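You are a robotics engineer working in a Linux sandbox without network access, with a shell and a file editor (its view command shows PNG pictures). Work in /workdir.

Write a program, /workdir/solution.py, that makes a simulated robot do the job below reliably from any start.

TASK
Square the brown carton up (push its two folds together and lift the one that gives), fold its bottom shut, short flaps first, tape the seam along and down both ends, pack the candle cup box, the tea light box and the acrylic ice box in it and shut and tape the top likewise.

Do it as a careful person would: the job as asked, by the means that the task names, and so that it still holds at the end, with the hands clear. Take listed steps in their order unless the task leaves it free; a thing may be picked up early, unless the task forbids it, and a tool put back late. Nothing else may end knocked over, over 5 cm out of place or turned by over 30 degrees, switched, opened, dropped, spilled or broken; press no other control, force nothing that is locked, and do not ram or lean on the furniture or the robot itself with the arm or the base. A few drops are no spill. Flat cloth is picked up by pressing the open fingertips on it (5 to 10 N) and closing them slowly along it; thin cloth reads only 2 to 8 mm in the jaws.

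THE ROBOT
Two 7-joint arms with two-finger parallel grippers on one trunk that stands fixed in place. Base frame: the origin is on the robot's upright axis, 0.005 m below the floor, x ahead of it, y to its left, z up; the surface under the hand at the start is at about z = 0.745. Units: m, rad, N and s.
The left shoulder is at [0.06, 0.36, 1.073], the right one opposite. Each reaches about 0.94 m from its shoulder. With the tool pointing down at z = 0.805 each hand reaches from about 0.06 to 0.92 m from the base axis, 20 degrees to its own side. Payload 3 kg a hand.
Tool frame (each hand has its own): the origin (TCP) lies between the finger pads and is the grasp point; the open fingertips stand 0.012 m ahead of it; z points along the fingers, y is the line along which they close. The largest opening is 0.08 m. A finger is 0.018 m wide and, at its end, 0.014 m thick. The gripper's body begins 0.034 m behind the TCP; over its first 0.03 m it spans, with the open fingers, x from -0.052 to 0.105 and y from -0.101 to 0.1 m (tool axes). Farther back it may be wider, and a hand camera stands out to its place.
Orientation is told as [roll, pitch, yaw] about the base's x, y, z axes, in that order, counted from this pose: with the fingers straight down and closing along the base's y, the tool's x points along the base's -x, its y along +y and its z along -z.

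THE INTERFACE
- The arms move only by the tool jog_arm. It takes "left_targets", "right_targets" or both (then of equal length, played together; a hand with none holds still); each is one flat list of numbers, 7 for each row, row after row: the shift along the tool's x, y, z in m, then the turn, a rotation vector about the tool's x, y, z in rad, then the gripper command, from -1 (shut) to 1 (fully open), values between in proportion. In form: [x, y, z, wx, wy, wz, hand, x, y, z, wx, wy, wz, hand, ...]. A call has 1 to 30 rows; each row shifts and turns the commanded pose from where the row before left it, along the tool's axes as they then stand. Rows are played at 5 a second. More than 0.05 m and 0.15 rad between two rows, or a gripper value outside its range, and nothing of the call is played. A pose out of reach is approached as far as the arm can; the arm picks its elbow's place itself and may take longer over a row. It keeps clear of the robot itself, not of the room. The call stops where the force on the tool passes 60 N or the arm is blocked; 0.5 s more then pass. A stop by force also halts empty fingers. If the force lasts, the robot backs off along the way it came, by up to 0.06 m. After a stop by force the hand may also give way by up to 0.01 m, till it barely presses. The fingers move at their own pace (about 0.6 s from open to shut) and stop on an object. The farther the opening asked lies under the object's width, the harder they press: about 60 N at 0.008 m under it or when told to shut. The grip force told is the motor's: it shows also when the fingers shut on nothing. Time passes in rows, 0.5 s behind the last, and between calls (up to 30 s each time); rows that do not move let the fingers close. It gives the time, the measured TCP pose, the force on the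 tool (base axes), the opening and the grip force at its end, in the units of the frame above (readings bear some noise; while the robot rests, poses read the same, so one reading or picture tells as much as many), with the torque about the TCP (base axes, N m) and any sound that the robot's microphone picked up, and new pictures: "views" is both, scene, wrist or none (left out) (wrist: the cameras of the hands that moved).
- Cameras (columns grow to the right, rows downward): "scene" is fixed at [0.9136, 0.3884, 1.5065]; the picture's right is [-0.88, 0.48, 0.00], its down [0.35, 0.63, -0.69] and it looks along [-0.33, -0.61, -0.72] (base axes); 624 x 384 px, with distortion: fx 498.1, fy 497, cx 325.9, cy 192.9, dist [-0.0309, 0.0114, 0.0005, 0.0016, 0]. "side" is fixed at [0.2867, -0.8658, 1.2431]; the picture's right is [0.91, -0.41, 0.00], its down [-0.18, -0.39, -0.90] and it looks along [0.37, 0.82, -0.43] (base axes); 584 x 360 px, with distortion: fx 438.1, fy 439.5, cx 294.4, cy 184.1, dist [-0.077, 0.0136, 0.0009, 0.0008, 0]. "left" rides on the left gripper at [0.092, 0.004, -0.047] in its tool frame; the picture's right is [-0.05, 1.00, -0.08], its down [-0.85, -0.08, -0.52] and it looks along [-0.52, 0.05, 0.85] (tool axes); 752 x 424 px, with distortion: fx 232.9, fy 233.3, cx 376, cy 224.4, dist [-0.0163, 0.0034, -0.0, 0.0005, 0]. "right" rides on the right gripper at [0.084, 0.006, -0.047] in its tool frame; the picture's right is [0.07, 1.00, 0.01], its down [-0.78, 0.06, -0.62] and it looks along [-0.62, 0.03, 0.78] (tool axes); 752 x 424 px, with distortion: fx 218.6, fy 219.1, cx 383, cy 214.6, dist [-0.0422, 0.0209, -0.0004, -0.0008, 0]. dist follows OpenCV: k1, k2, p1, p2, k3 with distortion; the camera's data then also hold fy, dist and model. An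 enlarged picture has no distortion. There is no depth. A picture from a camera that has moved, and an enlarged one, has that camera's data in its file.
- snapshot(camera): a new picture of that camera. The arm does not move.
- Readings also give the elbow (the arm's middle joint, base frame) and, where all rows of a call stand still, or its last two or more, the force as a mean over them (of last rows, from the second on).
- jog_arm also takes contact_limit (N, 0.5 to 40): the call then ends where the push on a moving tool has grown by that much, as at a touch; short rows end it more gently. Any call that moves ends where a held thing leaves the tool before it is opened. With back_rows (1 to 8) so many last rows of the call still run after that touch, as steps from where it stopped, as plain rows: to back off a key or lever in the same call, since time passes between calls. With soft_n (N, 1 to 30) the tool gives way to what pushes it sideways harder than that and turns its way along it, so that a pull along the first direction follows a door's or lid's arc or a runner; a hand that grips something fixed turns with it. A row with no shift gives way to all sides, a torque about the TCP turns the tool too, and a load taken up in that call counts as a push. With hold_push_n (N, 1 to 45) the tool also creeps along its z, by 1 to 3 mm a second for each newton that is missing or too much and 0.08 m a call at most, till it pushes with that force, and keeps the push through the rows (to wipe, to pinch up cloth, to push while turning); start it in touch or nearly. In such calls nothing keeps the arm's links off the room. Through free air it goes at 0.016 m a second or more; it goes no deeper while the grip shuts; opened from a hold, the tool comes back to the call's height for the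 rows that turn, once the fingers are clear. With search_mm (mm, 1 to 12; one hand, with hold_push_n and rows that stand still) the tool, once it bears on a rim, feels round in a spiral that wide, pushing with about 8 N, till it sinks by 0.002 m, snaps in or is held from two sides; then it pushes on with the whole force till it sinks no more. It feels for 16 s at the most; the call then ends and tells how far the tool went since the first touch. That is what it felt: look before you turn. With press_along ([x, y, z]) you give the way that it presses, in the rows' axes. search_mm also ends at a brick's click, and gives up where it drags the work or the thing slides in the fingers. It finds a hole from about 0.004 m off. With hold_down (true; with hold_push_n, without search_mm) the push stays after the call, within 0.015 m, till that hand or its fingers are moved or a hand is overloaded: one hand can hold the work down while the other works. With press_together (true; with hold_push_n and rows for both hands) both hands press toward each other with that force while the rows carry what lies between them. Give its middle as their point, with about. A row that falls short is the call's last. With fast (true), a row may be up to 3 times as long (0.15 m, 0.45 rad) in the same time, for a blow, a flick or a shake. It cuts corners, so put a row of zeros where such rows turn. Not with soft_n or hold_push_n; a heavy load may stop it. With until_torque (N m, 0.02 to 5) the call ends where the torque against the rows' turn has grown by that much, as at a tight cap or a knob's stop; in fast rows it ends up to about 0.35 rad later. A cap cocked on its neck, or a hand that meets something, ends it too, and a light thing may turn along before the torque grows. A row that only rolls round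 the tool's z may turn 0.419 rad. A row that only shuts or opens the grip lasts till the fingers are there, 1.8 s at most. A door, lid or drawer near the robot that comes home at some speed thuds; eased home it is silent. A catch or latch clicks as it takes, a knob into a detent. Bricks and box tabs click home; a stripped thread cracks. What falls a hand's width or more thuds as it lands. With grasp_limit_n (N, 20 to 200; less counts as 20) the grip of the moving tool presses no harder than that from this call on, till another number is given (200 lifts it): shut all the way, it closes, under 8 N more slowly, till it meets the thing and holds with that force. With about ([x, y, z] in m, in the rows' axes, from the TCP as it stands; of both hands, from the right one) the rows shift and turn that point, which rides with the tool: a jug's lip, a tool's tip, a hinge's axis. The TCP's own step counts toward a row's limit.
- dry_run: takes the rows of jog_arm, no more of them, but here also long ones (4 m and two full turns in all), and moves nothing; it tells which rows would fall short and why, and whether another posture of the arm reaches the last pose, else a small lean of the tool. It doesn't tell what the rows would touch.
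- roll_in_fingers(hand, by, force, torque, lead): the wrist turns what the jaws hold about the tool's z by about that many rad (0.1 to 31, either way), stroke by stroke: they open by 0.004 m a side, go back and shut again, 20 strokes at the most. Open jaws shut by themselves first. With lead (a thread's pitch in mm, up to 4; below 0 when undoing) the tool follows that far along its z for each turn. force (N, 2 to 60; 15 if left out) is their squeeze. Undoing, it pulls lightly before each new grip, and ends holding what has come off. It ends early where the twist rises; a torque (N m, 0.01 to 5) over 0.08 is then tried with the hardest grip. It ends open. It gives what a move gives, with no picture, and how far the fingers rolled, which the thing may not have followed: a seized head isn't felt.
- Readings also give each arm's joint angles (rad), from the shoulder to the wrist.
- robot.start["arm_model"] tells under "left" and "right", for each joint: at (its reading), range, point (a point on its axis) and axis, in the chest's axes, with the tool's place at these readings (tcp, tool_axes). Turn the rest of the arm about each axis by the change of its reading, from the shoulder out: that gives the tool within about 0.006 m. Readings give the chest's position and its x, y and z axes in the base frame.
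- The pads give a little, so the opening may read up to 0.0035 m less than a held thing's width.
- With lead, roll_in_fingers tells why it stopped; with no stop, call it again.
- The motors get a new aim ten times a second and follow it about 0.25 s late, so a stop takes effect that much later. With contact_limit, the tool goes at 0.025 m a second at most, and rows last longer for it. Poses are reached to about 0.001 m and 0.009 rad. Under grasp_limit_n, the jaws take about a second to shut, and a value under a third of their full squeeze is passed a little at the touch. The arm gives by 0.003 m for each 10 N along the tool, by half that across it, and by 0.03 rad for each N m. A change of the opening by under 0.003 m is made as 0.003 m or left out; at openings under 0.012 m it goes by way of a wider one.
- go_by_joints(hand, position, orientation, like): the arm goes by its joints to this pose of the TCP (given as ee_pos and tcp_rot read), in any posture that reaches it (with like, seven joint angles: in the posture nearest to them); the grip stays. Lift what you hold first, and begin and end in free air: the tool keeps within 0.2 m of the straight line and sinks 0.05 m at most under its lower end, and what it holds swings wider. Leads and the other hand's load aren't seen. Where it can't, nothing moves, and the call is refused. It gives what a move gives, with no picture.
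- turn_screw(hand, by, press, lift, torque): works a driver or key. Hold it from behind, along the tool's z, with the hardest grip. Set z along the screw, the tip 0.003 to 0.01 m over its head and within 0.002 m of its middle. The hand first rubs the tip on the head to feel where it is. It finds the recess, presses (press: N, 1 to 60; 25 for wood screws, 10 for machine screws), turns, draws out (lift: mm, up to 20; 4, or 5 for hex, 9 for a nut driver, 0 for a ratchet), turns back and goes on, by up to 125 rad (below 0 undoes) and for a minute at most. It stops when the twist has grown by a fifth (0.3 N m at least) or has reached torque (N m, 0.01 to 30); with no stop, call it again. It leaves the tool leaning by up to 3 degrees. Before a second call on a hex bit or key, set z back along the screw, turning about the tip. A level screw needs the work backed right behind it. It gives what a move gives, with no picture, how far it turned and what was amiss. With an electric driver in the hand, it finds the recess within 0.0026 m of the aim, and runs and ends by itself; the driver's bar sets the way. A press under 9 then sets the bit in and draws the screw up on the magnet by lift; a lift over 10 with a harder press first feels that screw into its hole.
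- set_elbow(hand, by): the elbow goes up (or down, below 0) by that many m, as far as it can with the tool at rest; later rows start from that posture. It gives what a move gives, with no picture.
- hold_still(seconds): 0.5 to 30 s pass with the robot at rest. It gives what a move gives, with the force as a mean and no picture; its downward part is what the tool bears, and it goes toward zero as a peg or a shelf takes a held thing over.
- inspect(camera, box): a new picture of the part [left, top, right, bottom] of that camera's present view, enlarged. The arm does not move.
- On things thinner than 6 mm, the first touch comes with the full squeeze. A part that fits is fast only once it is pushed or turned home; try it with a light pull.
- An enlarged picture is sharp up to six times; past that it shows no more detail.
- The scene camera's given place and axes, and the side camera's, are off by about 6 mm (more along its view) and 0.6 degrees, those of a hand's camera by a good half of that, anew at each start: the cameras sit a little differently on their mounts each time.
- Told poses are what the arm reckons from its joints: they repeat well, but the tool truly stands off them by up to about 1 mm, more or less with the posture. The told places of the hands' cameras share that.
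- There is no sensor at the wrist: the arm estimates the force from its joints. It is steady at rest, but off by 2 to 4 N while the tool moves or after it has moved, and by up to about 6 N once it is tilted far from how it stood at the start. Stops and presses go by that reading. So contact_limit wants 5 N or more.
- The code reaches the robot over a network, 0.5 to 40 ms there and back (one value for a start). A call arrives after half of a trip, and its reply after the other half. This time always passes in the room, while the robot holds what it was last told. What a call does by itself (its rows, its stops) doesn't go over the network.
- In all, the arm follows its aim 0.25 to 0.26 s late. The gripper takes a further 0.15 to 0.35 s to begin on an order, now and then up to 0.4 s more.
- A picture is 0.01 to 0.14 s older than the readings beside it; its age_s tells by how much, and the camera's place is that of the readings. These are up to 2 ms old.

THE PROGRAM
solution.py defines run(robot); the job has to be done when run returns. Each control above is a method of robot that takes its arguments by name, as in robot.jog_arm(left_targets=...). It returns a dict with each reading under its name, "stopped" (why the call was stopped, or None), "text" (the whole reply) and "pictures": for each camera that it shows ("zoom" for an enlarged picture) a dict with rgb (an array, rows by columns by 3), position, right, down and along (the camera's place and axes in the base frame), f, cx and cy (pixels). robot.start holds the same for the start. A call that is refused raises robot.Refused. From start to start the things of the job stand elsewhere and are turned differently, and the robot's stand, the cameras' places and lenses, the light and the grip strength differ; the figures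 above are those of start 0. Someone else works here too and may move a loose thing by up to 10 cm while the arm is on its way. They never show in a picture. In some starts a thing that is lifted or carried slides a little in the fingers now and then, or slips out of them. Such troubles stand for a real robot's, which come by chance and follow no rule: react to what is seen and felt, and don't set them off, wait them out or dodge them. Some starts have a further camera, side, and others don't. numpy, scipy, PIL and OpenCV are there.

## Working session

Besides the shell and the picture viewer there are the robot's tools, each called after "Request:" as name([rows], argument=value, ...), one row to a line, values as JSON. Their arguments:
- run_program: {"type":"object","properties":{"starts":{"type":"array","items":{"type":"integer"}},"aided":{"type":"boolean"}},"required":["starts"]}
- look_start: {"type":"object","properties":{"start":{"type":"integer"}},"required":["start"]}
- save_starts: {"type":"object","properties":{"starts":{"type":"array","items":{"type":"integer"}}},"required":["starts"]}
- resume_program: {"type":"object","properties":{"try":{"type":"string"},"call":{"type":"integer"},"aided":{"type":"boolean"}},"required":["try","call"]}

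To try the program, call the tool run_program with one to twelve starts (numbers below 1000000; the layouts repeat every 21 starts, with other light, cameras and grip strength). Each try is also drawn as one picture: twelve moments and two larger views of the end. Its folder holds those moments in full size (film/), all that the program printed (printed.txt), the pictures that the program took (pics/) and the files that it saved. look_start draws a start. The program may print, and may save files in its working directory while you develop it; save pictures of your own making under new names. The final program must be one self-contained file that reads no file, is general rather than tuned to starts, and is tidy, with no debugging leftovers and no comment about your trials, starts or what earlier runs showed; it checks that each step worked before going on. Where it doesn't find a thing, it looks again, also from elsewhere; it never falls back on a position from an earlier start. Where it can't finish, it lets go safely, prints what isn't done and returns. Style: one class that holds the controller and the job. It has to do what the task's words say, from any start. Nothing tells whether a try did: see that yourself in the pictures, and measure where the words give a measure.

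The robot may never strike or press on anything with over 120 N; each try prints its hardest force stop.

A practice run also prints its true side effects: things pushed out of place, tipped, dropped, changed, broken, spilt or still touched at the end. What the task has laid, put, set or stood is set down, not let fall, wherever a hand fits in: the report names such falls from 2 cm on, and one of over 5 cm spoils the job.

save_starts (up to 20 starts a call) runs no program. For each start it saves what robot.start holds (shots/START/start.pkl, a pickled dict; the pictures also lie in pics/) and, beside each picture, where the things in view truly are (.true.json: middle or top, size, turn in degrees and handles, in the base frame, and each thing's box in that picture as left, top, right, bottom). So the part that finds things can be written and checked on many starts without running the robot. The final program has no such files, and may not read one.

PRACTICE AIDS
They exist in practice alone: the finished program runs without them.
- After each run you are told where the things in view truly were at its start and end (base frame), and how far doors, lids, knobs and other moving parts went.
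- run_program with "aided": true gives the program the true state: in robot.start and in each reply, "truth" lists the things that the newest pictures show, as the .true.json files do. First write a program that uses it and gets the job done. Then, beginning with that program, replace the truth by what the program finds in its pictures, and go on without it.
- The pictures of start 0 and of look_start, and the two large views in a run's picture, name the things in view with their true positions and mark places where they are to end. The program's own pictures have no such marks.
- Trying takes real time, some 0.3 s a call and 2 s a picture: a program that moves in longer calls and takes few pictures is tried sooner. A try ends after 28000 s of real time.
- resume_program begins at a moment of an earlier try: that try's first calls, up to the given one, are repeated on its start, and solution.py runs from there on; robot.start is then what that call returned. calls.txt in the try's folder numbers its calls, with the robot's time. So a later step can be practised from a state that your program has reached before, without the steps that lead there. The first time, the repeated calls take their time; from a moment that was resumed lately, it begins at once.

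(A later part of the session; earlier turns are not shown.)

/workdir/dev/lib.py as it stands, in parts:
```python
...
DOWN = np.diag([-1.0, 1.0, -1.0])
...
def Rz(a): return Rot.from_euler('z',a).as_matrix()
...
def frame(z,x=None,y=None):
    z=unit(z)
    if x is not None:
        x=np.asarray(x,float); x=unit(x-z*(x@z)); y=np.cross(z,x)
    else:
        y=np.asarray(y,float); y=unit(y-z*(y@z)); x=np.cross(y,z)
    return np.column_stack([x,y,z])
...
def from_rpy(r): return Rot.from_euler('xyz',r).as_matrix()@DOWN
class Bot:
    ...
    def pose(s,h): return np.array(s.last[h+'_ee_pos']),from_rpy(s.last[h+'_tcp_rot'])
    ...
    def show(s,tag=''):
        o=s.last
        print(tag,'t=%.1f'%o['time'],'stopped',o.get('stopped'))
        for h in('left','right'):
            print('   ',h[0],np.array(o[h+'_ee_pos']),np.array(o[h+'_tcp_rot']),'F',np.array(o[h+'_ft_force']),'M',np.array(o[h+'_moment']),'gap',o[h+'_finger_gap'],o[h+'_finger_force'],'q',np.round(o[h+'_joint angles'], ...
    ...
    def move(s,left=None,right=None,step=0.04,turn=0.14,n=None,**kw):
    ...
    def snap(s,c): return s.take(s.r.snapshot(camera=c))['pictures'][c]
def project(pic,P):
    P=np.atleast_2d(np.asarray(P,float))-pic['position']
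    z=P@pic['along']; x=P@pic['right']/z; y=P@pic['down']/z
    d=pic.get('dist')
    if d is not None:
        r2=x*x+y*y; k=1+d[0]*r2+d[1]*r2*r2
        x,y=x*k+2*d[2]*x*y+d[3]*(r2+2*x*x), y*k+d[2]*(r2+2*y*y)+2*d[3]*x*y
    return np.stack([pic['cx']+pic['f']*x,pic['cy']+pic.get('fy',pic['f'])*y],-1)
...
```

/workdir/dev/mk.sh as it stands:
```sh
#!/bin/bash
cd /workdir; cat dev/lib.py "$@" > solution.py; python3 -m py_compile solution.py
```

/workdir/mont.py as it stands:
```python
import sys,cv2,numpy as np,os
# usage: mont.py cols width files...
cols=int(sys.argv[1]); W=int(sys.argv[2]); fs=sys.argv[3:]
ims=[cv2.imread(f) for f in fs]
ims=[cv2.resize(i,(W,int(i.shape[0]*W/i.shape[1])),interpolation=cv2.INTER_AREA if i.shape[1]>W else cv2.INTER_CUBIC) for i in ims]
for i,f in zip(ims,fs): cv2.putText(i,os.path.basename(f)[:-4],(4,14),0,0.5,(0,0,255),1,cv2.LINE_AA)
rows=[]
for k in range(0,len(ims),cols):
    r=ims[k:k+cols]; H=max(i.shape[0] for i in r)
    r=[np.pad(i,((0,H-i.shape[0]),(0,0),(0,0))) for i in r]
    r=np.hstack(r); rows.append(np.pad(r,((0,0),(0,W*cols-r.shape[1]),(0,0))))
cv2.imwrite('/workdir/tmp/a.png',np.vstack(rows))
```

View /workdir/tmp/a.png

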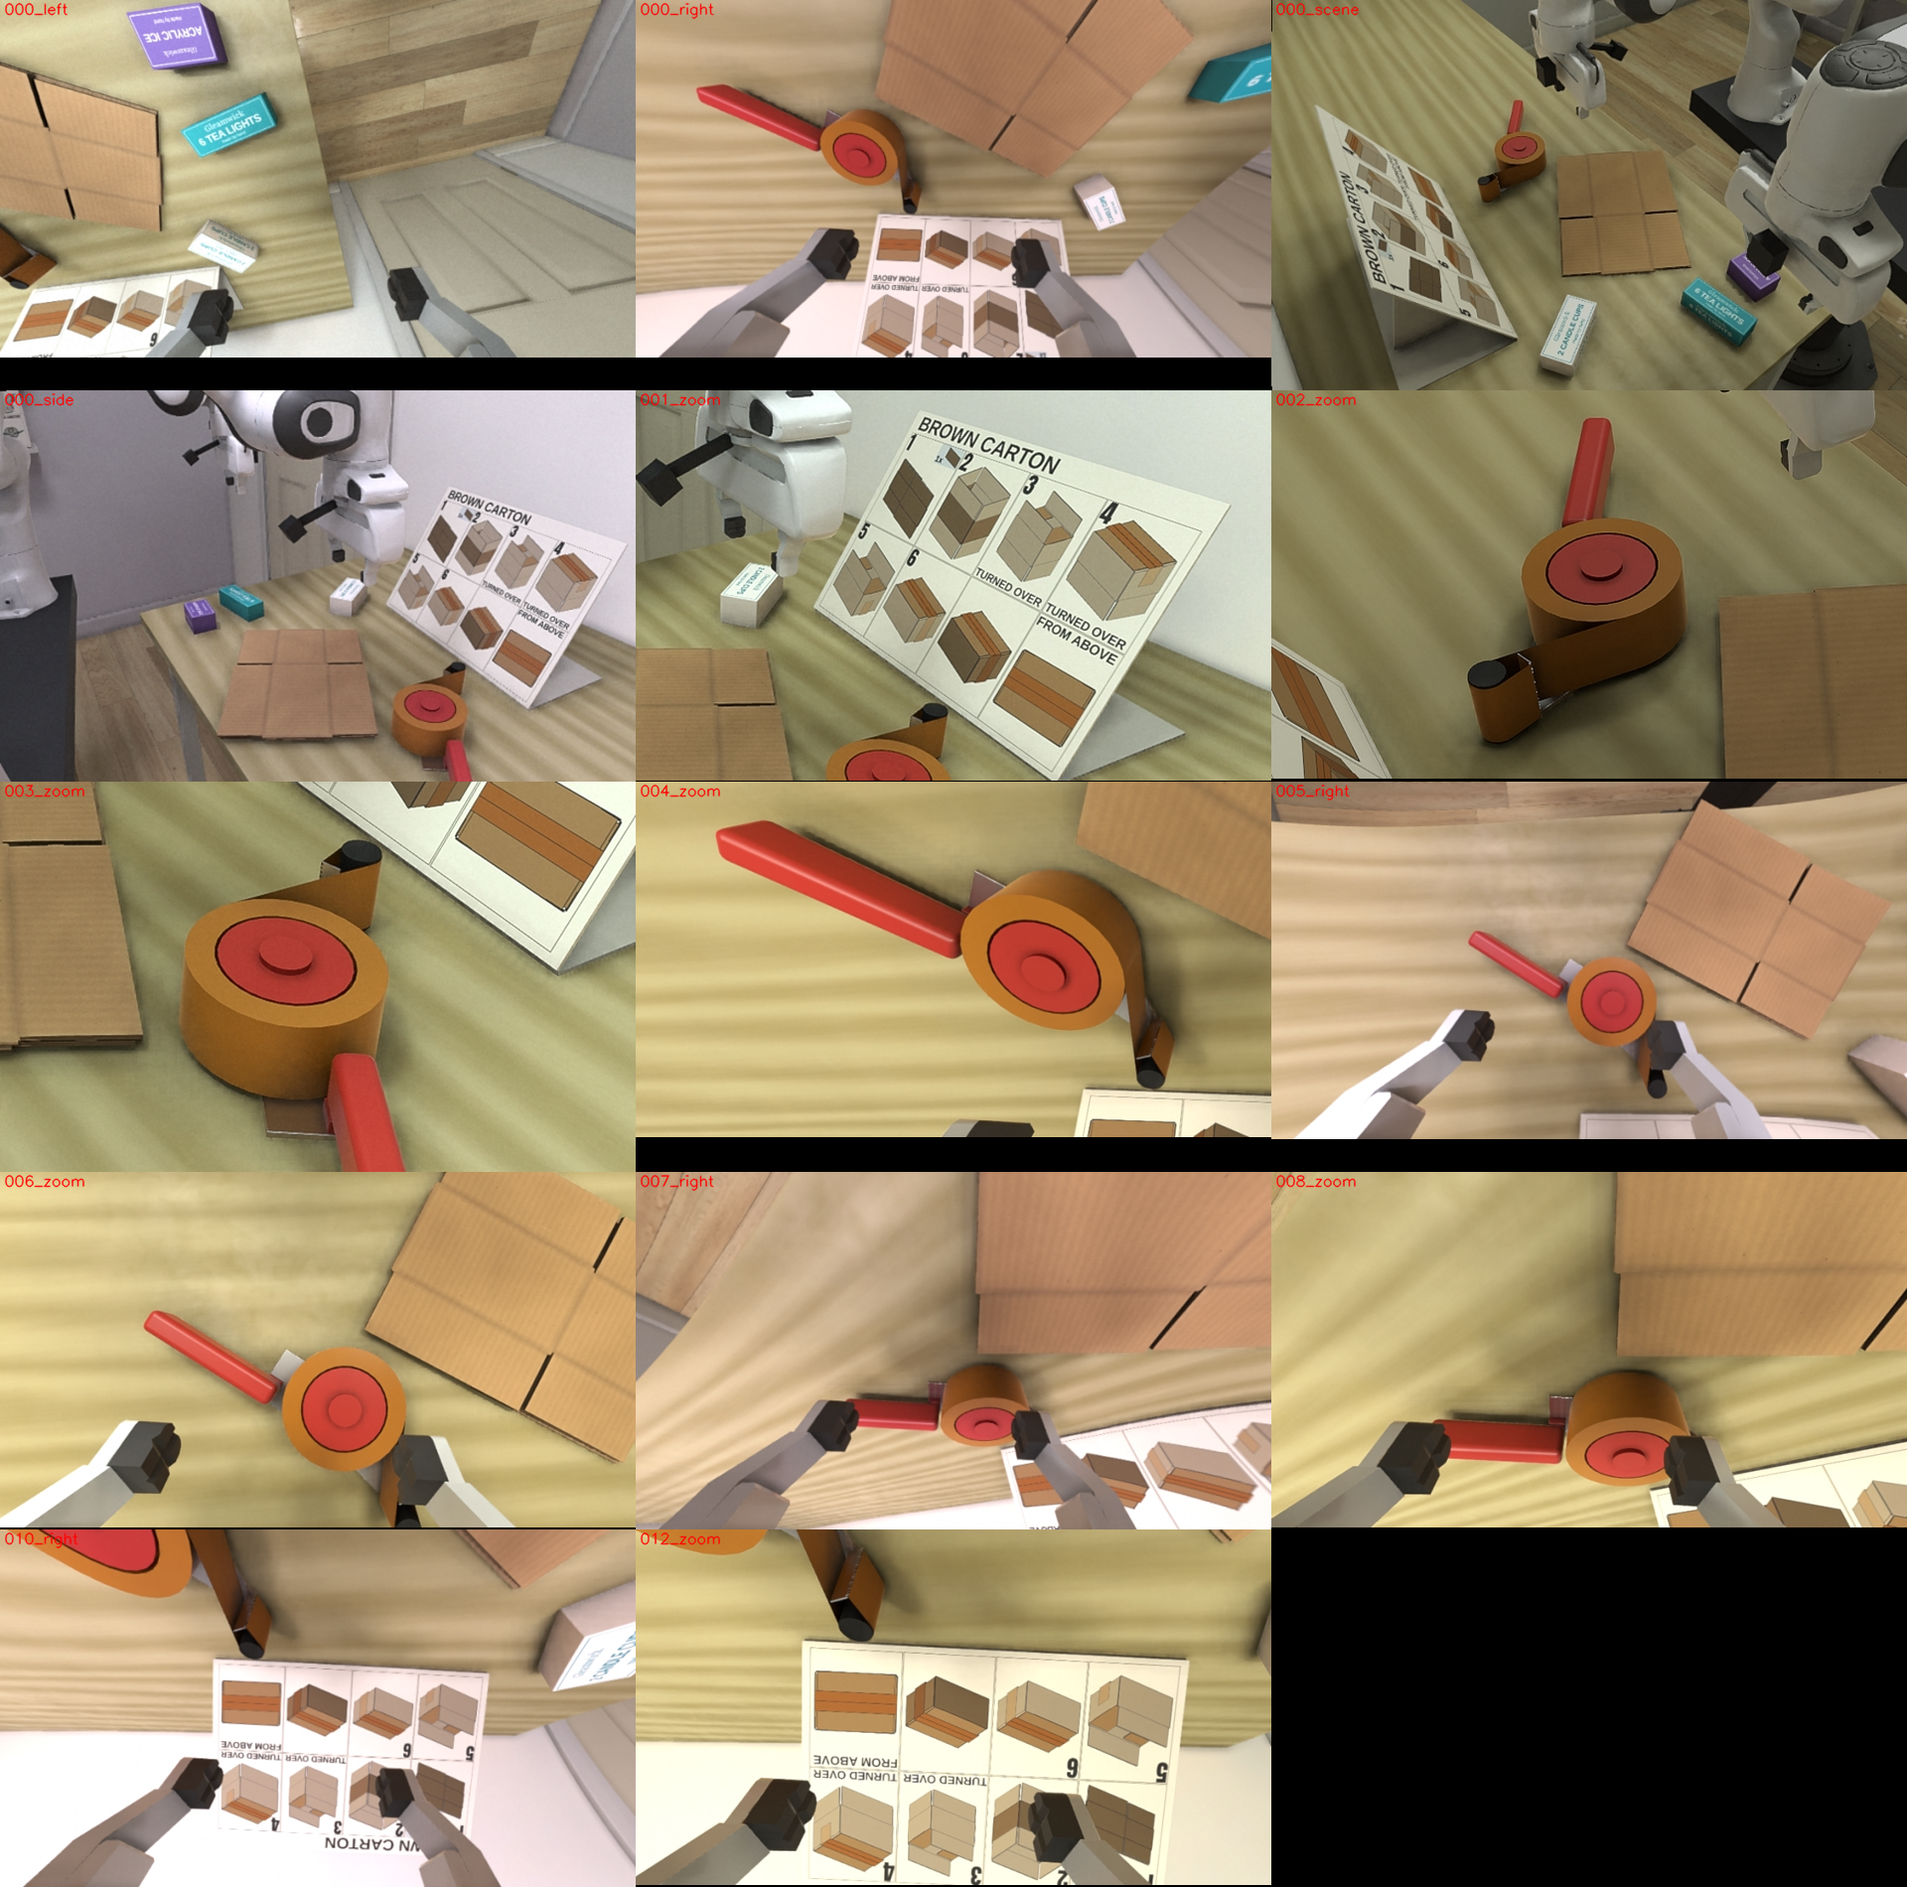

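```bash
cd /workdir; cat >> dev/lib.py <<'E'
def cam_in_tool(b,h):
    pic=b.r.start['pictures'].get(h) if b.r.start.get('pictures') else None
    if pic is None:
        pic=b.snap(h); p,R=b.pose(h)
    else:
        p=np.array(b.r.start[h+'_ee_pos']); R=from_rpy(b.r.start[h+'_tcp_rot'])
    return R.T@(pic['position']-p), R.T@np.column_stack([pic['right'],pic['down'],pic['along']])
def look_pose(b,h,pos,along,down):
    t,C=cam_in_tool(b,h)
    W=frame(along,y=down); R=W@C.T
    return np.array(pos)-R@t,R
def zoom(b,cam,P,rad):
    pic=b.snap(cam); uv=project(pic,P)[0]; d=np.linalg.norm(np.array(P)-pic['position']); r=rad/d*pic['f']
    H,W=pic['rgb'].shape[:2]
    box=[int(max(0,uv[0]-r*W/H)),int(max(0,uv[1]-r)),int(min(W,uv[0]+r*W/H)),int(min(H,uv[1]+r))]
    return b.r.inspect(camera=cam,box=box)['pictures']['zoom']
E
cat > dev/e1.py <<'E'
def run(robot):
    b=Bot(robot)
    robot.inspect(camera='side',box=[400,95,500,175])
    robot.inspect(camera='side',box=[470,120,570,200])
    robot.inspect(camera='side',box=[385,150,485,230])
    robot.inspect(camera='side',box=[430,185,530,275])
    g=np.array(b.truth['red tape gun']['centre'])
    yaw=np.radians(61); u=np.array([np.cos(yaw),np.sin(yaw),0]); n=np.array([-u[1],u[0],0])
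    pic=robot.start['pictures']['right']
    def ray(pic,u_,v_,z):
        d=pic['along']+pic['right']*(u_-pic['cx'])/pic['f']+pic['down']*(v_-pic['cy'])/pic['f']
        return pic['position']+d*(z-pic['position'][2])/d[2]
    ro=ray(pic,325,247,0.8); print(ro)
    b.move(right=look_pose(b,'right',g+[0,0,0.30],[0,0,-1],[1,0,0])); b.show()
    zoom(b,'right',g,0.12)
    b.move(right=look_pose(b,'right',ro+[-0.01,0,0.17],[0,0,-1],[1,0,0])); b.show()
    zoom(b,'right',ro,0.04)
    b.move(right=look_pose(b,'right',ro+[-0.05,0.11,0.13],[0.45,-0.6,-0.7],[0.45,-0.6,1])); b.show()
    zoom(b,'right',ro-[0,0,0.025],0.05)
    b.move(right=(np.array([0.6,-0.4,1.0]),DOWN))
    b.move(right=look_pose(b,'right',ro+[-0.05,-0.12,0.13],[0.45,0.6,-0.7],[0.45,0.6,1])); b.show()
    zoom(b,'right',ro-[0,0,0.025],0.05)
E
dev/mk.sh dev/e1.py
```

```text
(no output)
```

Request:
run_program(starts=[0], aided=true)

```text
start 0: the program ran to its end; ended at 10 s after 17 calls; force stops 0; side effects: none; picture: runs/004_start0/film.png
truly, at the start (base frame, m): brown carton middle [0.578, -0.151, 0.747], turned -114.0 degrees; candle cup box middle [0.765, 0.006, 0.766], turned -137.0 degrees; brown carton inside top [0.537, -0.133, 0.816], turned -114.0 degrees; tea light box middle [0.529, 0.085, 0.764], turned 107.0 degrees; acrylic ice box middle [0.431, 0.057, 0.765], turned -87.0 degrees; brown carton back top flap middle [0.601, -0.309, 0.755], turned to 0.0 degrees (shut 90.0, open 0.0); brown carton right top flap middle [0.587, -0.333, 0.749], turned to -0.0 degrees (shut 90.0, open 0.0); brown carton back wall middle [0.523, -0.275, 0.755], turned to 178.0 degrees (shut 90.0, open 0.0); brown carton right wall middle [0.512, -0.3, 0.749], turned to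 2.0 degrees (shut 90.0, open 0.0); red tape gun middle [0.661, -0.464, 0.774], turned 61.0 degrees; brown carton front top flap middle [0.655, -0.185, 0.747], turned to 0.0 degrees (shut 90.0, open 0.0); brown carton left top flap middle [0.663, -0.158, 0.753], turned to 0.0 degrees (shut 90.0, open 0.0); brown carton back bottom flap middle [0.445, -0.241, 0.755], turned to 0.0 degrees (shut 90.0, open 0.0); brown carton left wall middle [0.589, -0.126, 0.753], turned to 2.0 degrees (shut 90.0, open 0.0); brown carton right bottom flap middle [0.438, -0.267, 0.749], turned to -0.0 degrees (shut 90.0, open 0.0); brown carton front bottom flap middle [0.5, -0.117, 0.747], turned to 0.0 degrees (shut 90.0, open 0.0)
truly, at the end (base frame, m): brown carton middle [0.578, -0.151, 0.747], turned -114.0 degrees; candle cup box middle [0.765, 0.006, 0.766], turned -137.0 degrees; brown carton inside top [0.537, -0.133, 0.816], turned -114.0 degrees; tea light box middle [0.529, 0.085, 0.764], turned 107.0 degrees; acrylic ice box middle [0.431, 0.057, 0.765], turned -87.0 degrees; red tape gun middle [0.661, -0.464, 0.774], turned 61.0 degrees; brown carton right top flap middle [0.587, -0.333, 0.749], turned to -0.0 degrees (shut 90.0, open 0.0); brown carton back top flap middle [0.601, -0.309, 0.755], turned to 0.0 degrees (shut 90.0, open 0.0); brown carton right wall middle [0.512, -0.3, 0.749], turned to 2.0 degrees (shut 90.0, open 0.0); brown carton back wall middle [0.523, -0.275, 0.755], turned to 178.0 degrees (shut 90.0, open 0.0); brown carton left bottom flap middle [0.514, -0.093, 0.753], turned to 0.0 degrees (shut 90.0, open 0.0); brown carton left wall middle [0.589, -0.126, 0.753], turned to 2.0 degrees (shut 90.0, open 0.0); leaflet middle [0.941, -0.243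, 0.878], turned -88.0 degrees; brown carton front bottom flap middle [0.5, -0.117, 0.747], turned to 0.0 degrees (shut 90.0, open 0.0); brown carton front top flap middle [0.655, -0.185, 0.747], turned to 0.0 degrees (shut 90.0, open 0.0); brown carton right bottom flap middle [0.438, -0.267, 0.749], turned to -0.0 degrees (shut 90.0, open 0.0)
truly, parts that move: brown carton back top flap turns from 90 (shut) to 0 (open) degrees: 0 at the start, 0 to 0 on the way, 0 at the end; brown carton right top flap turns from 90 (shut) to 0 (open) degrees: -0 at the start, -0 to -0 on the way, -0 at the end; brown carton back wall turns from 90 (shut) to 0 (open) degrees: 178 at the start, 178 to 178 on the way, 178 at the end; brown carton right wall turns from 90 (shut) to 0 (open) degrees: 2 at the start, 2 to 2 on the way, 2 at the end; brown carton front top flap turns from 90 (shut) to 0 (open) degrees: 0 at the start, 0 to 0 on the way, 0 at the end; brown carton left top flap turns from 90 (shut) to 0 (open) degrees: 0 at the start, 0 to 0 on the way, 0 at the end; brown carton back bottom flap turns from 90 (shut) to 0 (open) degrees: 0 at the start, 0 to 0 on the way, 0 at the end; brown carton left wall turns from 90 (shut) to 0 (open) degrees: 2 at the start, 2 to 2 on the way, 2 at the end
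[ 0.7785 -0.3674  0.8   ]
 t=2.0 stopped None
    l [0.5602 0.1803 1.0122] [ 0.     0.001 -0.002] F [-0.1  0.   0.7] M [ 0.18 -0.1  -0.06] gap 0.08 0.1 q [ 0.26  0.02  0.09  2.21 -0.    0.92  0.35]
    r [ 0.6966 -0.4744  0.9852] [-0.04   0.67  -0.091] F [-1.2 -0.9  1.3] M [-0.14 -0.25  0.04] gap 0.08 0.0 q [-0.12  1.04 -0.08  0.64 -0.03  2.13 -0.11]
 t=3.0 stopped None
    l [0.5603 0.1799 1.0121] [ 0.     0.001 -0.002] F [-0.1  0.5  0.4] M [ 0.15 -0.1   0.02] gap 0.08 0.1 q [ 0.26  0.02  0.09  2.2  -0.    0.92  0.35]
    r [ 0.6992 -0.4705  0.9802] [-0.042  0.676 -0.091] F [-2.1 -2.3  1.4] M [ 0.03 -0.27 -0.12] gap 0.08 0.1 q [-0.12  1.19 -0.08  0.39 -0.03  2.24 -0.11]
 t=5.7 stopped None
    l [0.5603 0.18   1.0121] [ 0.     0.001 -0.002] F [-1.  -0.8 -0.3] M [ 0.24 -0.29 -0.01] gap 0.08 0.0 q [ 0.26  0.02  0.09  2.2  -0.    0.92  0.35]
    r [ 0.67   -0.4271  0.9939] [ 0.024 -0.143 -0.998] F [-0.5 -1.   0.3] M [0.24 0.04 0.01] gap 0.08 0.0 q [ 0.12  0.23 -0.22  2.01 -0.07  0.8   0.95]
 t=9.7 stopped None
    l [0.5602 0.1801 1.0122] [ 0.     0.001 -0.002] F [0.1 0.5 0.4] M [ 0.1  -0.07 -0.18] gap 0.08 0.0 q [ 0.26  0.02  0.09  2.21 -0.    0.92  0.35]
    r [ 0.6867 -0.5147  0.9938] [ 0.024 -0.145  0.859] F [-0.5  0.2  1.9] M [ 0.06  0.14 -0.04] gap 0.08 0.0 q [-0.01  0.36 -0.3   1.81  0.3   0.97 -1.31]
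```

```bash
cd /workdir; python3 mont.py 2 800 runs/004_start0/pics/*zoom.png
```

```text
(no output)
```

View /workdir/tmp/a.png

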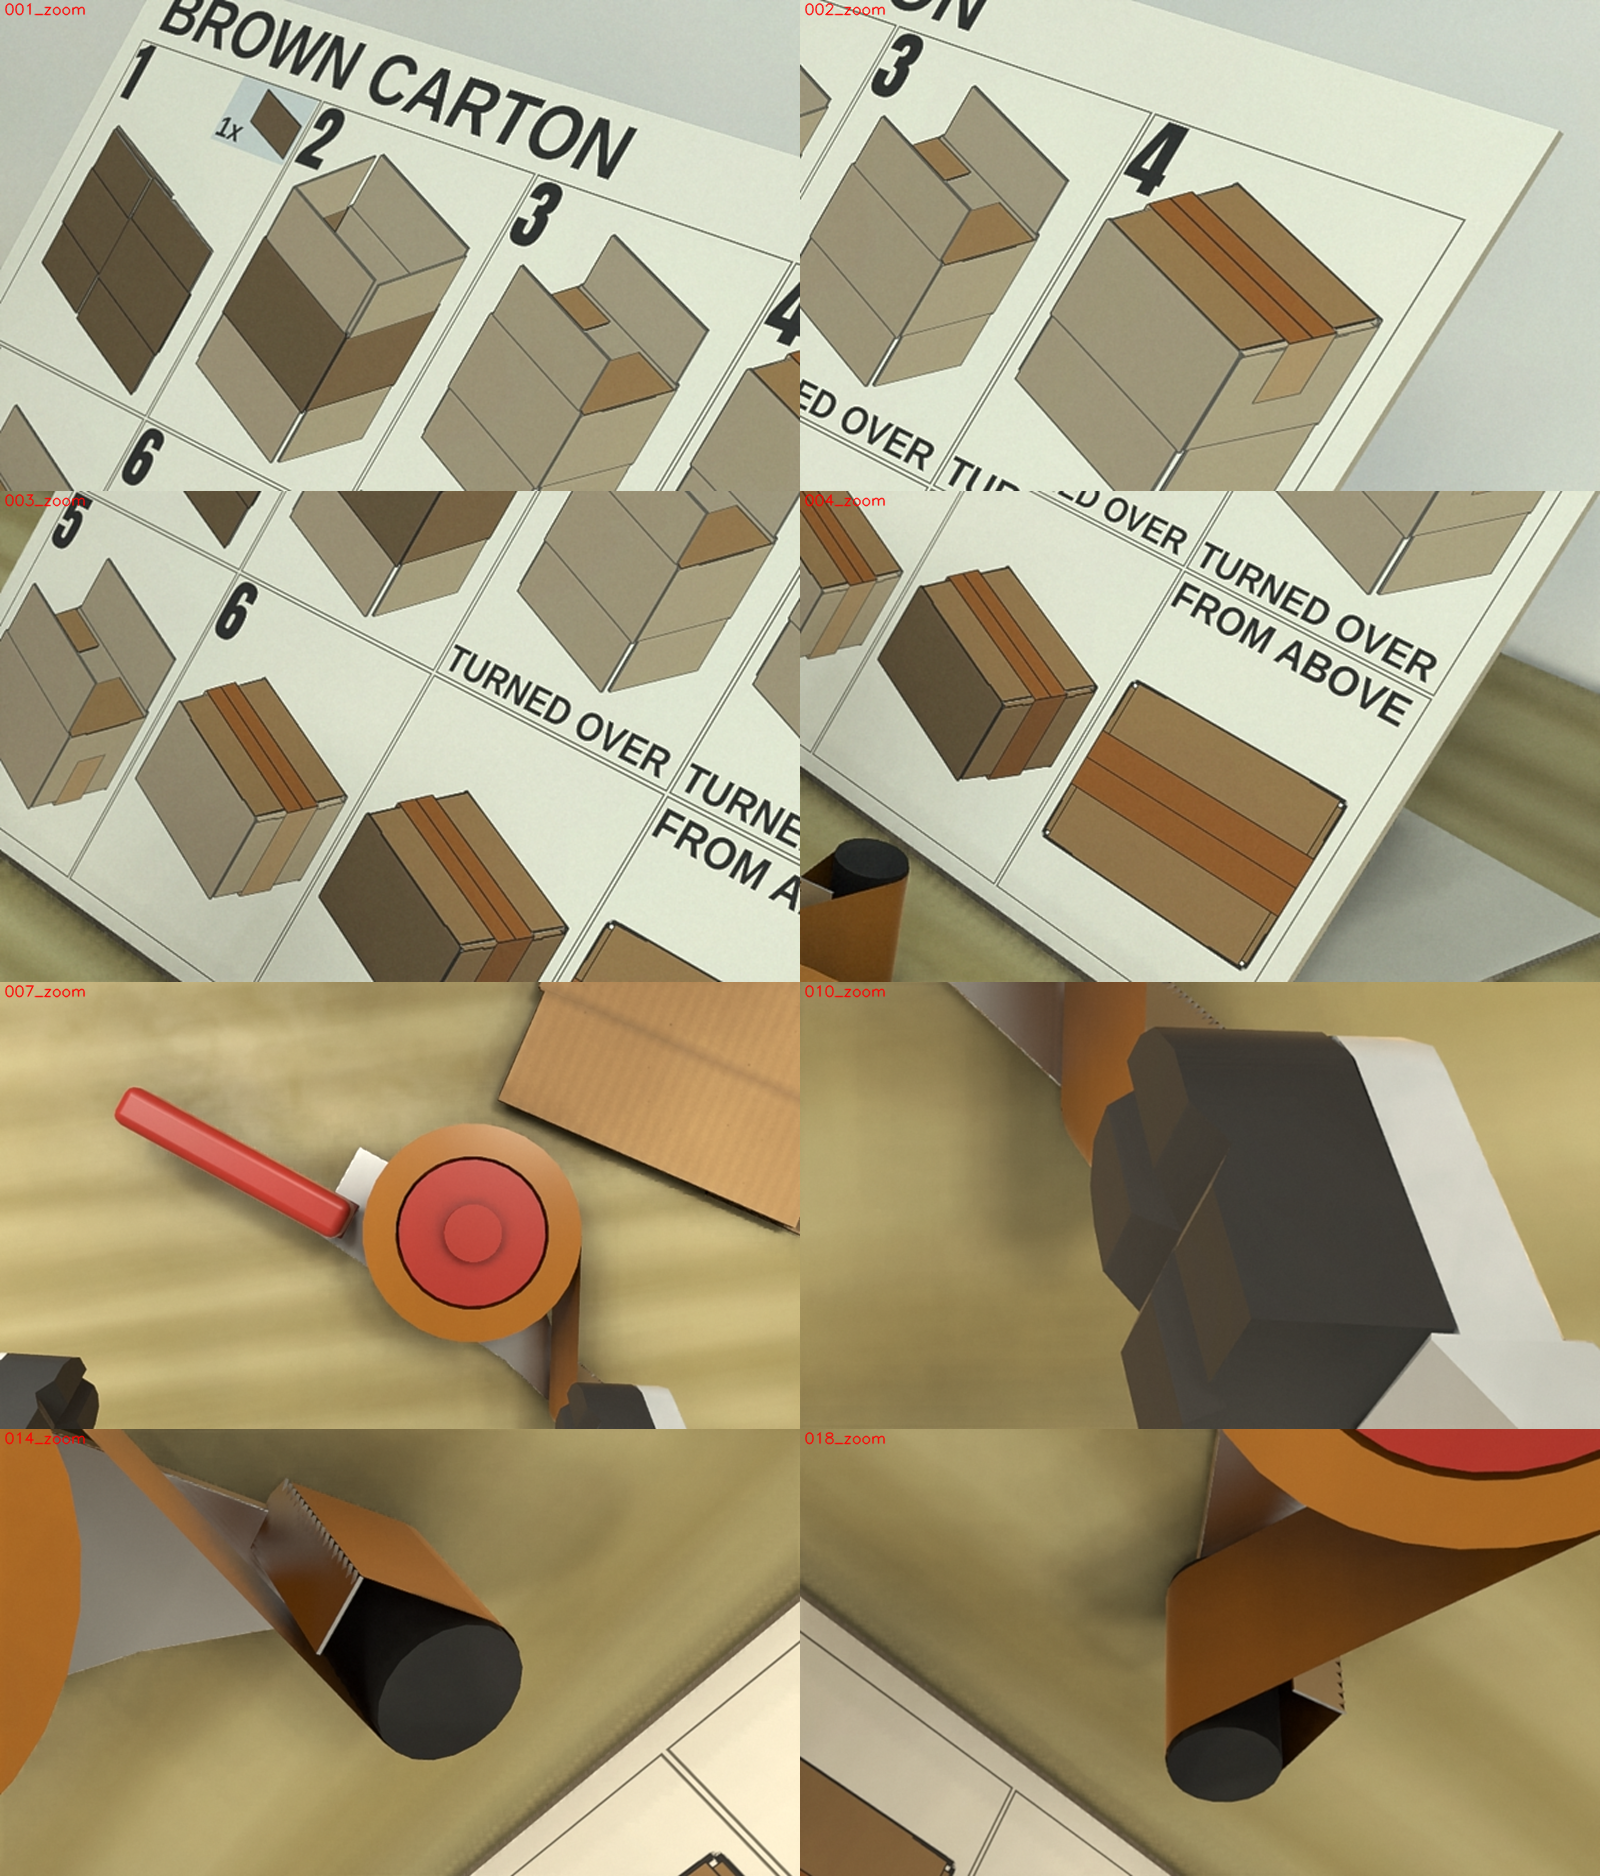

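```bash
cd /workdir; cat > dev/vt.py <<'E'
import json,cv2,numpy as np
np.set_printoptions(precision=4,suppress=True,linewidth=200)
def load(f):
    f=f.replace('.png','').replace('.json','')
    p=json.load(open(f+'.json'))
    for k in('position','right','down','along','dist'):
        if k in p: p[k]=np.array(p[k],float)
    p['rgb']=cv2.imread(f+'.png')[:,:,::-1].copy(); return p
def rays(p,uv):
    uv=np.atleast_2d(np.array(uv,float))
    K=np.array([[p['f'],0,p['cx']],[0,p.get('fy',p['f']),p['cy']],[0,0,1]])
    xy=cv2.undistortPoints(uv[:,None],K,p.get('dist',np.zeros(5)))[:,0]
    d=p['along']+xy[:,:1]*p['right']+xy[:,1:]*p['down']; return d/np.linalg.norm(d,axis=1)[:,None]
def onz(p,uv,z):
    d=rays(p,uv); return p['position']+d*((z-p['position'][2])/d[:,2])[:,None]
def tri(obs):
    A=np.zeros((3,3)); b=np.zeros(3)
    for p,uv in obs:
        d=rays(p,uv)[0]; M=np.eye(3)-np.outer(d,d); A+=M; b+=M@p['position']
    return np.linalg.solve(A,b)
def project(pic,P):
    P=np.atleast_2d(np.asarray(P,float))-pic['position']
    z=P@pic['along']; x=P@pic['right']/z; y=P@pic['down']/z
    d=pic.get('dist')
    if d is not None:
        r2=x*x+y*y; k=1+d[0]*r2+d[1]*r2*r2
        x,y=x*k+2*d[2]*x*y+d[3]*(r2+2*x*x), y*k+d[2]*(r2+2*y*y)+2*d[3]*x*y
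    return np.stack([pic['cx']+pic['f']*x,pic['cy']+pic.get('fy',pic['f'])*y],-1)
def ortho(p,o,u,v,ru,rv,res):
    U,V=np.meshgrid(np.arange(ru[0],ru[1],res),np.arange(rv[1],rv[0],-res))
    P=np.array(o)+U.reshape(-1,1)*u+V.reshape(-1,1)*v
    uv=project(p,P).reshape(U.shape+(2,)).astype(np.float32)
    return cv2.remap(p['rgb'],uv[...,0],uv[...,1],cv2.INTER_LINEAR)
def grid(im,ru,rv,res,step=0.02):
    im=im.copy()
    for a in np.arange(np.ceil(ru[0]/step)*step,ru[1],step):
        x=int(round((a-ru[0])/res)); im[:,min(x,im.shape[1]-1)]=im[:,min(x,im.shape[1]-1)]//2+np.array([0,60,120],np.uint8); cv2.putText(im,'%d'%round(a*1000),(x+2,12),0,0.4,(0,0,255),1)
    for a in np.arange(np.ceil(rv[0]/step)*step,rv[1],step):
        y=int(round((rv[1]-a)/res)); y=min(y,im.shape[0]-1); im[y]=im[y]//2+np.array([0,60,120],np.uint8); cv2.putText(im,'%d'%round(a*1000),(2,y-2),0,0.4,(0,0,255),1)
    return im
E
cat > tmp/m.py <<'E'
import sys; sys.path.insert(0,'dev')
from vt import *
a=load('runs/004_start0/pics/007_zoom'); b=load('runs/004_start0/pics/014_zoom'); c=load('runs/004_start0/pics/018_zoom')
print(a['rgb'].shape,b['rgb'].shape)
s=b['rgb'].shape[1]/800
B=lambda x,y:(x*s,(y-1429)*s); C=lambda x,y:((x-800)*s,(y-1429)*s)
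ro=tri([(b,B(449,1691)),(c,C(1224,1764))]); print('roller top',ro)
bl=tri([(b,B(362,1578)),(c,C(1342,1713))]); print('blade tip',bl)
bl2=tri([(b,B(318,1654)),(c,C(1294,1691))]); print('blade root',bl2)
g=np.array([0.661,-0.464,0.774]); yaw=np.radians(61); u=np.array([np.cos(yaw),np.sin(yaw),0]); n=np.array([-u[1],u[0],0])
for p in(ro,bl,bl2): print((p-g)@u,(p-g)@n,p[2])
ru,rv=(-0.18,0.18),(-0.08,0.09)
ims=[]
for p,z in((a,0.7995),(a,0.789),(a,0.746),(c,ro[2]),(b,ro[2])):
    ims.append(grid(ortho(p,[g[0],g[1],z],u,n,ru,rv,0.0004),ru,rv,0.0004))
ims.append(ims[0]*0)
cv2.imwrite('tmp/a.png',np.vstack([np.hstack(ims[i:i+2]) for i in(0,2,4)])[:,:,::-1])
E
python3 tmp/m.py
```

```text
(421, 752, 3) (421, 752, 3)
roller top [ 0.7743 -0.364   0.8049]
blade tip [ 0.7464 -0.3615  0.804 ]
blade root [ 0.7501 -0.3738  0.805 ]
0.14243240557615106 -0.05060572714447275 0.8049377695493802
0.1310411993618238 -0.025015982038238516 0.8039661299262864
0.12212336713730854 -0.03418561602625402 0.8050032857664922
```

View /workdir/tmp/a.png

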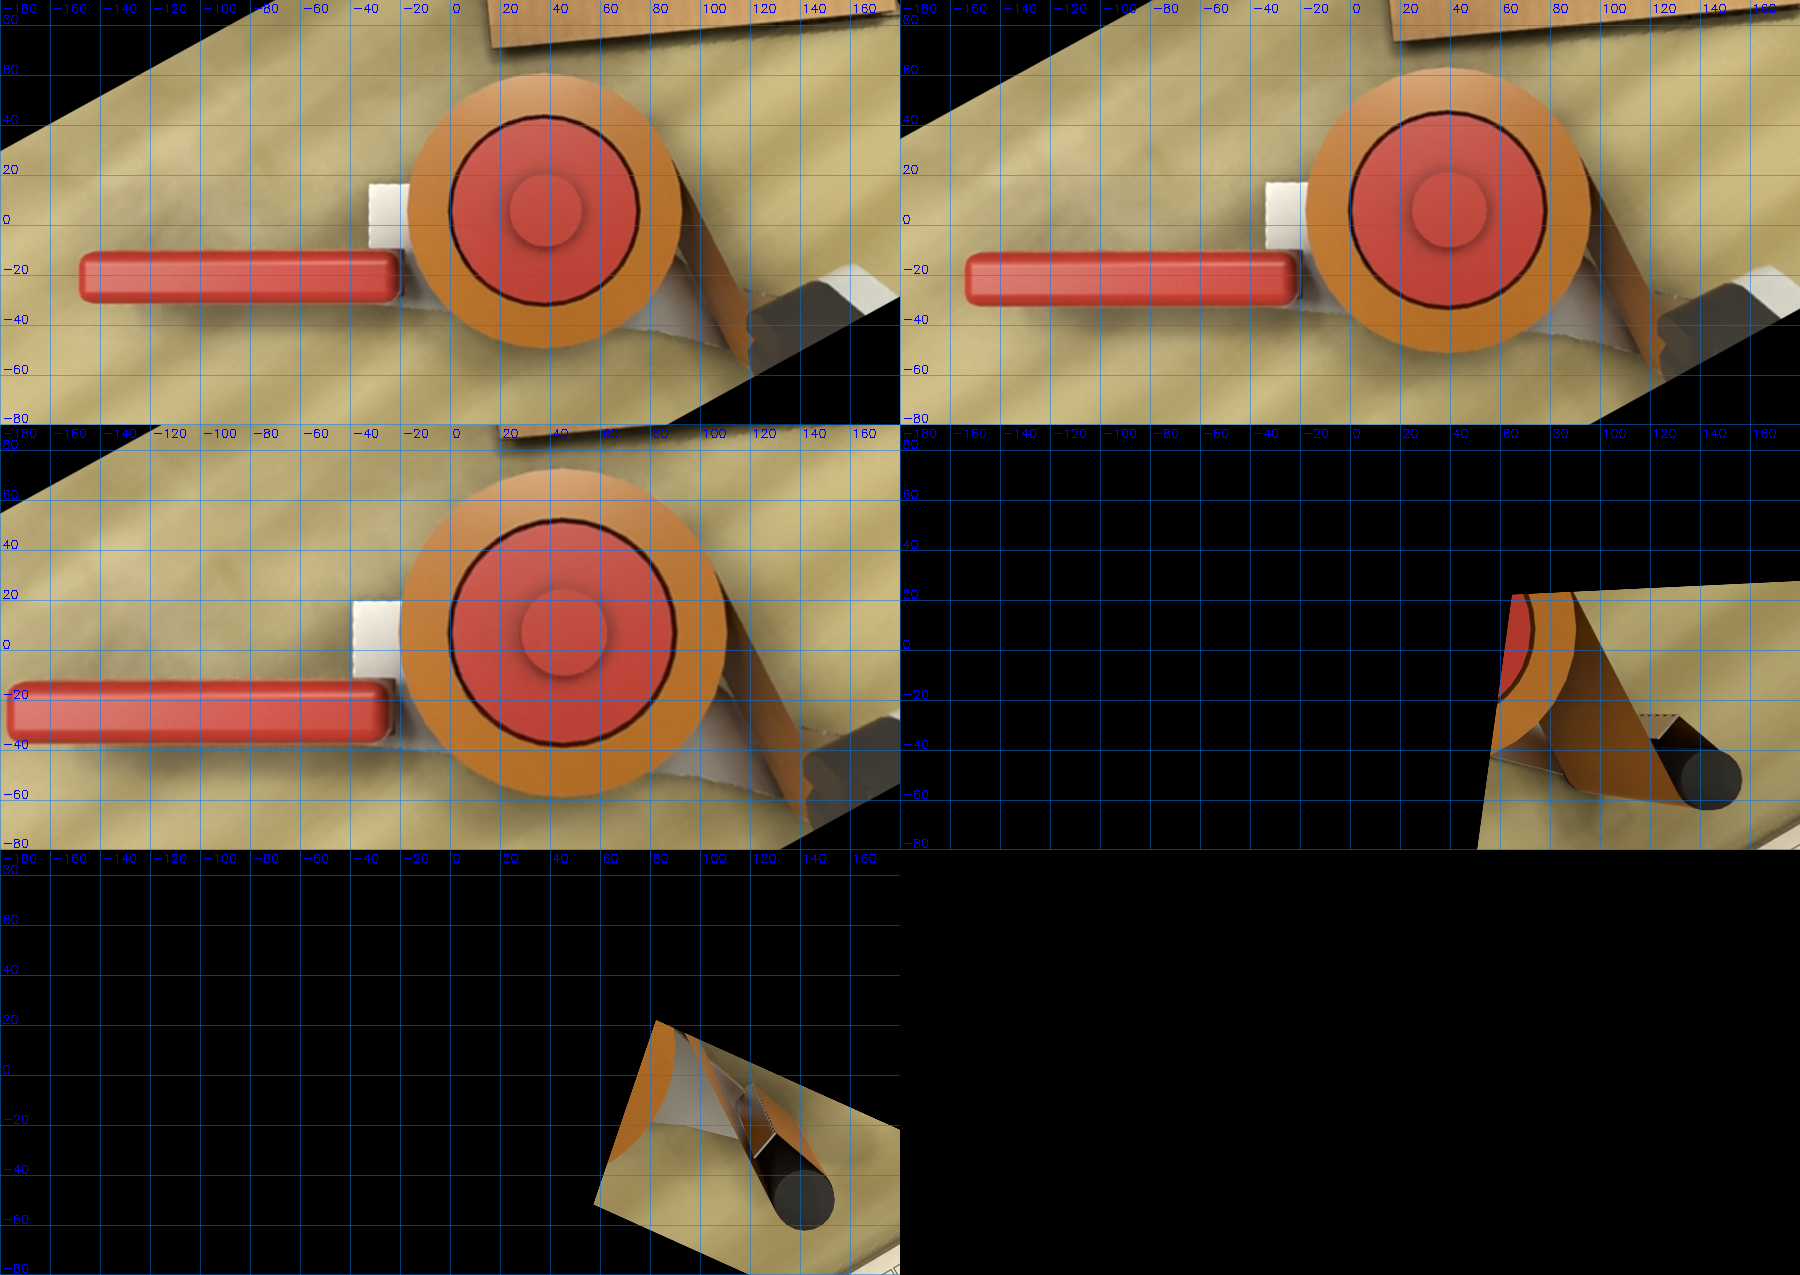

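```bash
cd /workdir; python3 -c "import scipy,cv2,numpy,PIL;print(scipy.__version__,cv2.__version__,numpy.__version__)"; python3 -c "import matplotlib" ; which gcc g++ cc; cat > dev/e1.py <<'E'
def run(robot):
    b=Bot(robot)
    P=np.array([0.5,0.12,0.95])
    b.move(left=(P,DOWN,0.0),right=look_pose(b,'right',P+[0,-0.36,0.06],[0,1,0],[0,0,-1])); b.show()
    zoom(b,'right',P+[0,0,0.06],0.11)
    b.move(left=(P,Rz(-np.pi/2)@DOWN)); b.show()
    zoom(b,'right',P+[0,0,0.06],0.11)
    b.move(left=(P,Rz(np.pi/2)@DOWN)); b.show()
    zoom(b,'right',P+[0,0,0.06],0.11)
    b.move(left=(P,frame([0,-1,0],x=[0,0,1]))); b.show()
    zoom(b,'right',P+[0,0,0.03],0.10)
E
dev/mk.sh dev/e1.py
```

```text
1.16.1 4.12.0 2.3.5Traceback (most recent call last):
  File "<string>", line 1, in <module>
    import matplotlib
ModuleNotFoundError: No module named 'matplotlib'
which: no gcc in (/usr/local/sbin:/usr/local/bin:/usr/sbin:/usr/bin:/sbin:/bin)
which: no g++ in (/usr/local/sbin:/usr/local/bin:/usr/sbin:/usr/bin:/sbin:/bin)
which: no cc in (/usr/local/sbin:/usr/local/bin:/usr/sbin:/usr/bin:/sbin:/bin)
```

Request:
run_program(starts=[0])

```text
start 0: the program ran to its end; ended at 15 s after 12 calls; force stops 0; side effects: none; picture: runs/005_start0/film.png
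truly, at the start (base frame, m): brown carton middle [0.578, -0.151, 0.747], turned -114.0 degrees; candle cup box middle [0.765, 0.006, 0.766], turned -137.0 degrees; brown carton inside top [0.537, -0.133, 0.816], turned -114.0 degrees; tea light box middle [0.529, 0.085, 0.764], turned 107.0 degrees; acrylic ice box middle [0.431, 0.057, 0.765], turned -87.0 degrees; brown carton back top flap middle [0.601, -0.309, 0.755], turned to 0.0 degrees (shut 90.0, open 0.0); brown carton right top flap middle [0.587, -0.333, 0.749], turned to -0.0 degrees (shut 90.0, open 0.0); brown carton back wall middle [0.523, -0.275, 0.755], turned to 178.0 degrees (shut 90.0, open 0.0); brown carton right wall middle [0.512, -0.3, 0.749], turned to 2.0 degrees (shut 90.0, open 0.0); red tape gun middle [0.661, -0.464, 0.774], turned 61.0 degrees; brown carton front top flap middle [0.655, -0.185, 0.747], turned to 0.0 degrees (shut 90.0, open 0.0); brown carton left top flap middle [0.663, -0.158, 0.753], turned to 0.0 degrees (shut 90.0, open 0.0); brown carton back bottom flap middle [0.445, -0.241, 0.755], turned to 0.0 degrees (shut 90.0, open 0.0); brown carton left wall middle [0.589, -0.126, 0.753], turned to 2.0 degrees (shut 90.0, open 0.0); brown carton right bottom flap middle [0.438, -0.267, 0.749], turned to -0.0 degrees (shut 90.0, open 0.0); brown carton front bottom flap middle [0.5, -0.117, 0.747], turned to 0.0 degrees (shut 90.0, open 0.0)
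truly, at the end (base frame, m): brown carton middle [0.578, -0.151, 0.747], turned -114.0 degrees; candle cup box middle [0.765, 0.006, 0.766], turned -137.0 degrees; brown carton inside top [0.537, -0.133, 0.816], turned -114.0 degrees; tea light box middle [0.529, 0.085, 0.764], turned 107.0 degrees; acrylic ice box middle [0.431, 0.057, 0.765], turned -87.0 degrees; brown carton left bottom flap middle [0.514, -0.093, 0.753], turned to 0.0 degrees (shut 90.0, open 0.0); brown carton front bottom flap middle [0.5, -0.117, 0.747], turned to 0.0 degrees (shut 90.0, open 0.0); brown carton back bottom flap middle [0.445, -0.241, 0.755], turned to 0.0 degrees (shut 90.0, open 0.0); brown carton left wall middle [0.589, -0.126, 0.753], turned to 2.0 degrees (shut 90.0, open 0.0); brown carton back wall middle [0.523, -0.275, 0.755], turned to 178.0 degrees (shut 90.0, open 0.0); brown carton right bottom flap middle [0.438, -0.267, 0.749], turned to -0.0 degrees (shut 90.0, open 0.0); brown carton right wall middle [0.512, -0.3, 0.749], turned to 2.0 degrees (shut 90.0, open 0.0); brown carton left top flap middle [0.663, -0.158, 0.753], turned to 0.0 degrees (shut 90.0, open 0.0); brown carton front top flap middle [0.655, -0.185, 0.747], turned to 0.0 degrees (shut 90.0, open 0.0); brown carton back top flap middle [0.601, -0.309, 0.755], turned to 0.0 degrees (shut 90.0, open 0.0); brown carton right top flap middle [0.587, -0.333, 0.749], turned to -0.0 degrees (shut 90.0, open 0.0)
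truly, parts that move: brown carton back top flap turns from 90 (shut) to 0 (open) degrees: 0 at the start, 0 to 0 on the way, 0 at the end; brown carton right top flap turns from 90 (shut) to 0 (open) degrees: -0 at the start, -0 to -0 on the way, -0 at the end; brown carton back wall turns from 90 (shut) to 0 (open) degrees: 178 at the start, 178 to 178 on the way, 178 at the end; brown carton right wall turns from 90 (shut) to 0 (open) degrees: 2 at the start, 2 to 2 on the way, 2 at the end; brown carton front top flap turns from 90 (shut) to 0 (open) degrees: 0 at the start, 0 to 0 on the way, 0 at the end; brown carton left top flap turns from 90 (shut) to 0 (open) degrees: 0 at the start, 0 to 0 on the way, 0 at the end; brown carton back bottom flap turns from 90 (shut) to 0 (open) degrees: 0 at the start, 0 to 0 on the way, 0 at the end; brown carton left wall turns from 90 (shut) to 0 (open) degrees: 2 at the start, 2 to 2 on the way, 2 at the end
 t=4.4 stopped None
    l [0.5001 0.1194 0.9494] [ 0.     0.001 -0.002] F [ 1.  -0.6  0.1] M [ 0.34  0.03 -0.1 ] gap 0.04 0.2 q [ 0.34  0.04  0.17  2.37 -0.01  0.74  0.51]
    r [ 0.4895 -0.1506  0.9747] [-3.035  0.888  1.686] F [-1.5 -2.3 -0.9] M [-0.09  0.23 -0.08] gap 0.08 0.0 q [-0.28  0.67  0.26  2.31  1.62  2.09  0.3 ]
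 t=7.3 stopped None
    l [0.4999 0.1196 0.9493] [-0.003  0.002 -1.571] F [-0.2 -0.2  0.2] M [ 0.12 -0.13  0.  ] gap 0.04 0.0 q [ 0.3   0.04  0.2   2.37 -0.01  0.74 -1.06]
    r [ 0.4895 -0.1506  0.9747] [-3.039  0.89   1.684] F [-1.2 -2.4 -0.5] M [-0.1   0.22 -0.08] gap 0.08 0.0 q [-0.28  0.67  0.26  2.31  1.62  2.09  0.3 ]
 t=12.4 stopped None
    l [0.4998 0.1199 0.9493] [0.002 0.002 1.578] F [-0.6 -0.8  0.5] M [ 0.29 -0.11 -0.08] gap 0.04 0.0 q [ 0.35  0.04  0.15  2.37 -0.    0.74  2.08]
    r [ 0.4895 -0.1507  0.9747] [-3.039  0.89   1.684] F [-1.2 -2.4 -0.5] M [-0.11  0.24 -0.1 ] gap 0.08 0.0 q [-0.28  0.67  0.26  2.31  1.62  2.09  0.3 ]
 t=15.3 stopped None
    l [0.4994 0.1202 0.9487] [ 2.508  1.567 -2.194] F [ 1.8 -1.8  1.3] M [ 0.43 -0.4  -0.15] gap 0.04 0.1 q [0.06 0.31 0.02 2.42 1.65 1.53 0.41]
    r [ 0.4895 -0.151   0.9747] [-3.039  0.89   1.684] F [-1.2 -2.1 -0.5] M [-0.12  0.38 -0.05] gap 0.08 0.0 q [-0.28  0.67  0.26  2.31  1.62  2.09  0.3 ]
```

```bash
cd /workdir; python3 mont.py 2 752 runs/005_start0/pics/*zoom.png
```

```text
(no output)
```

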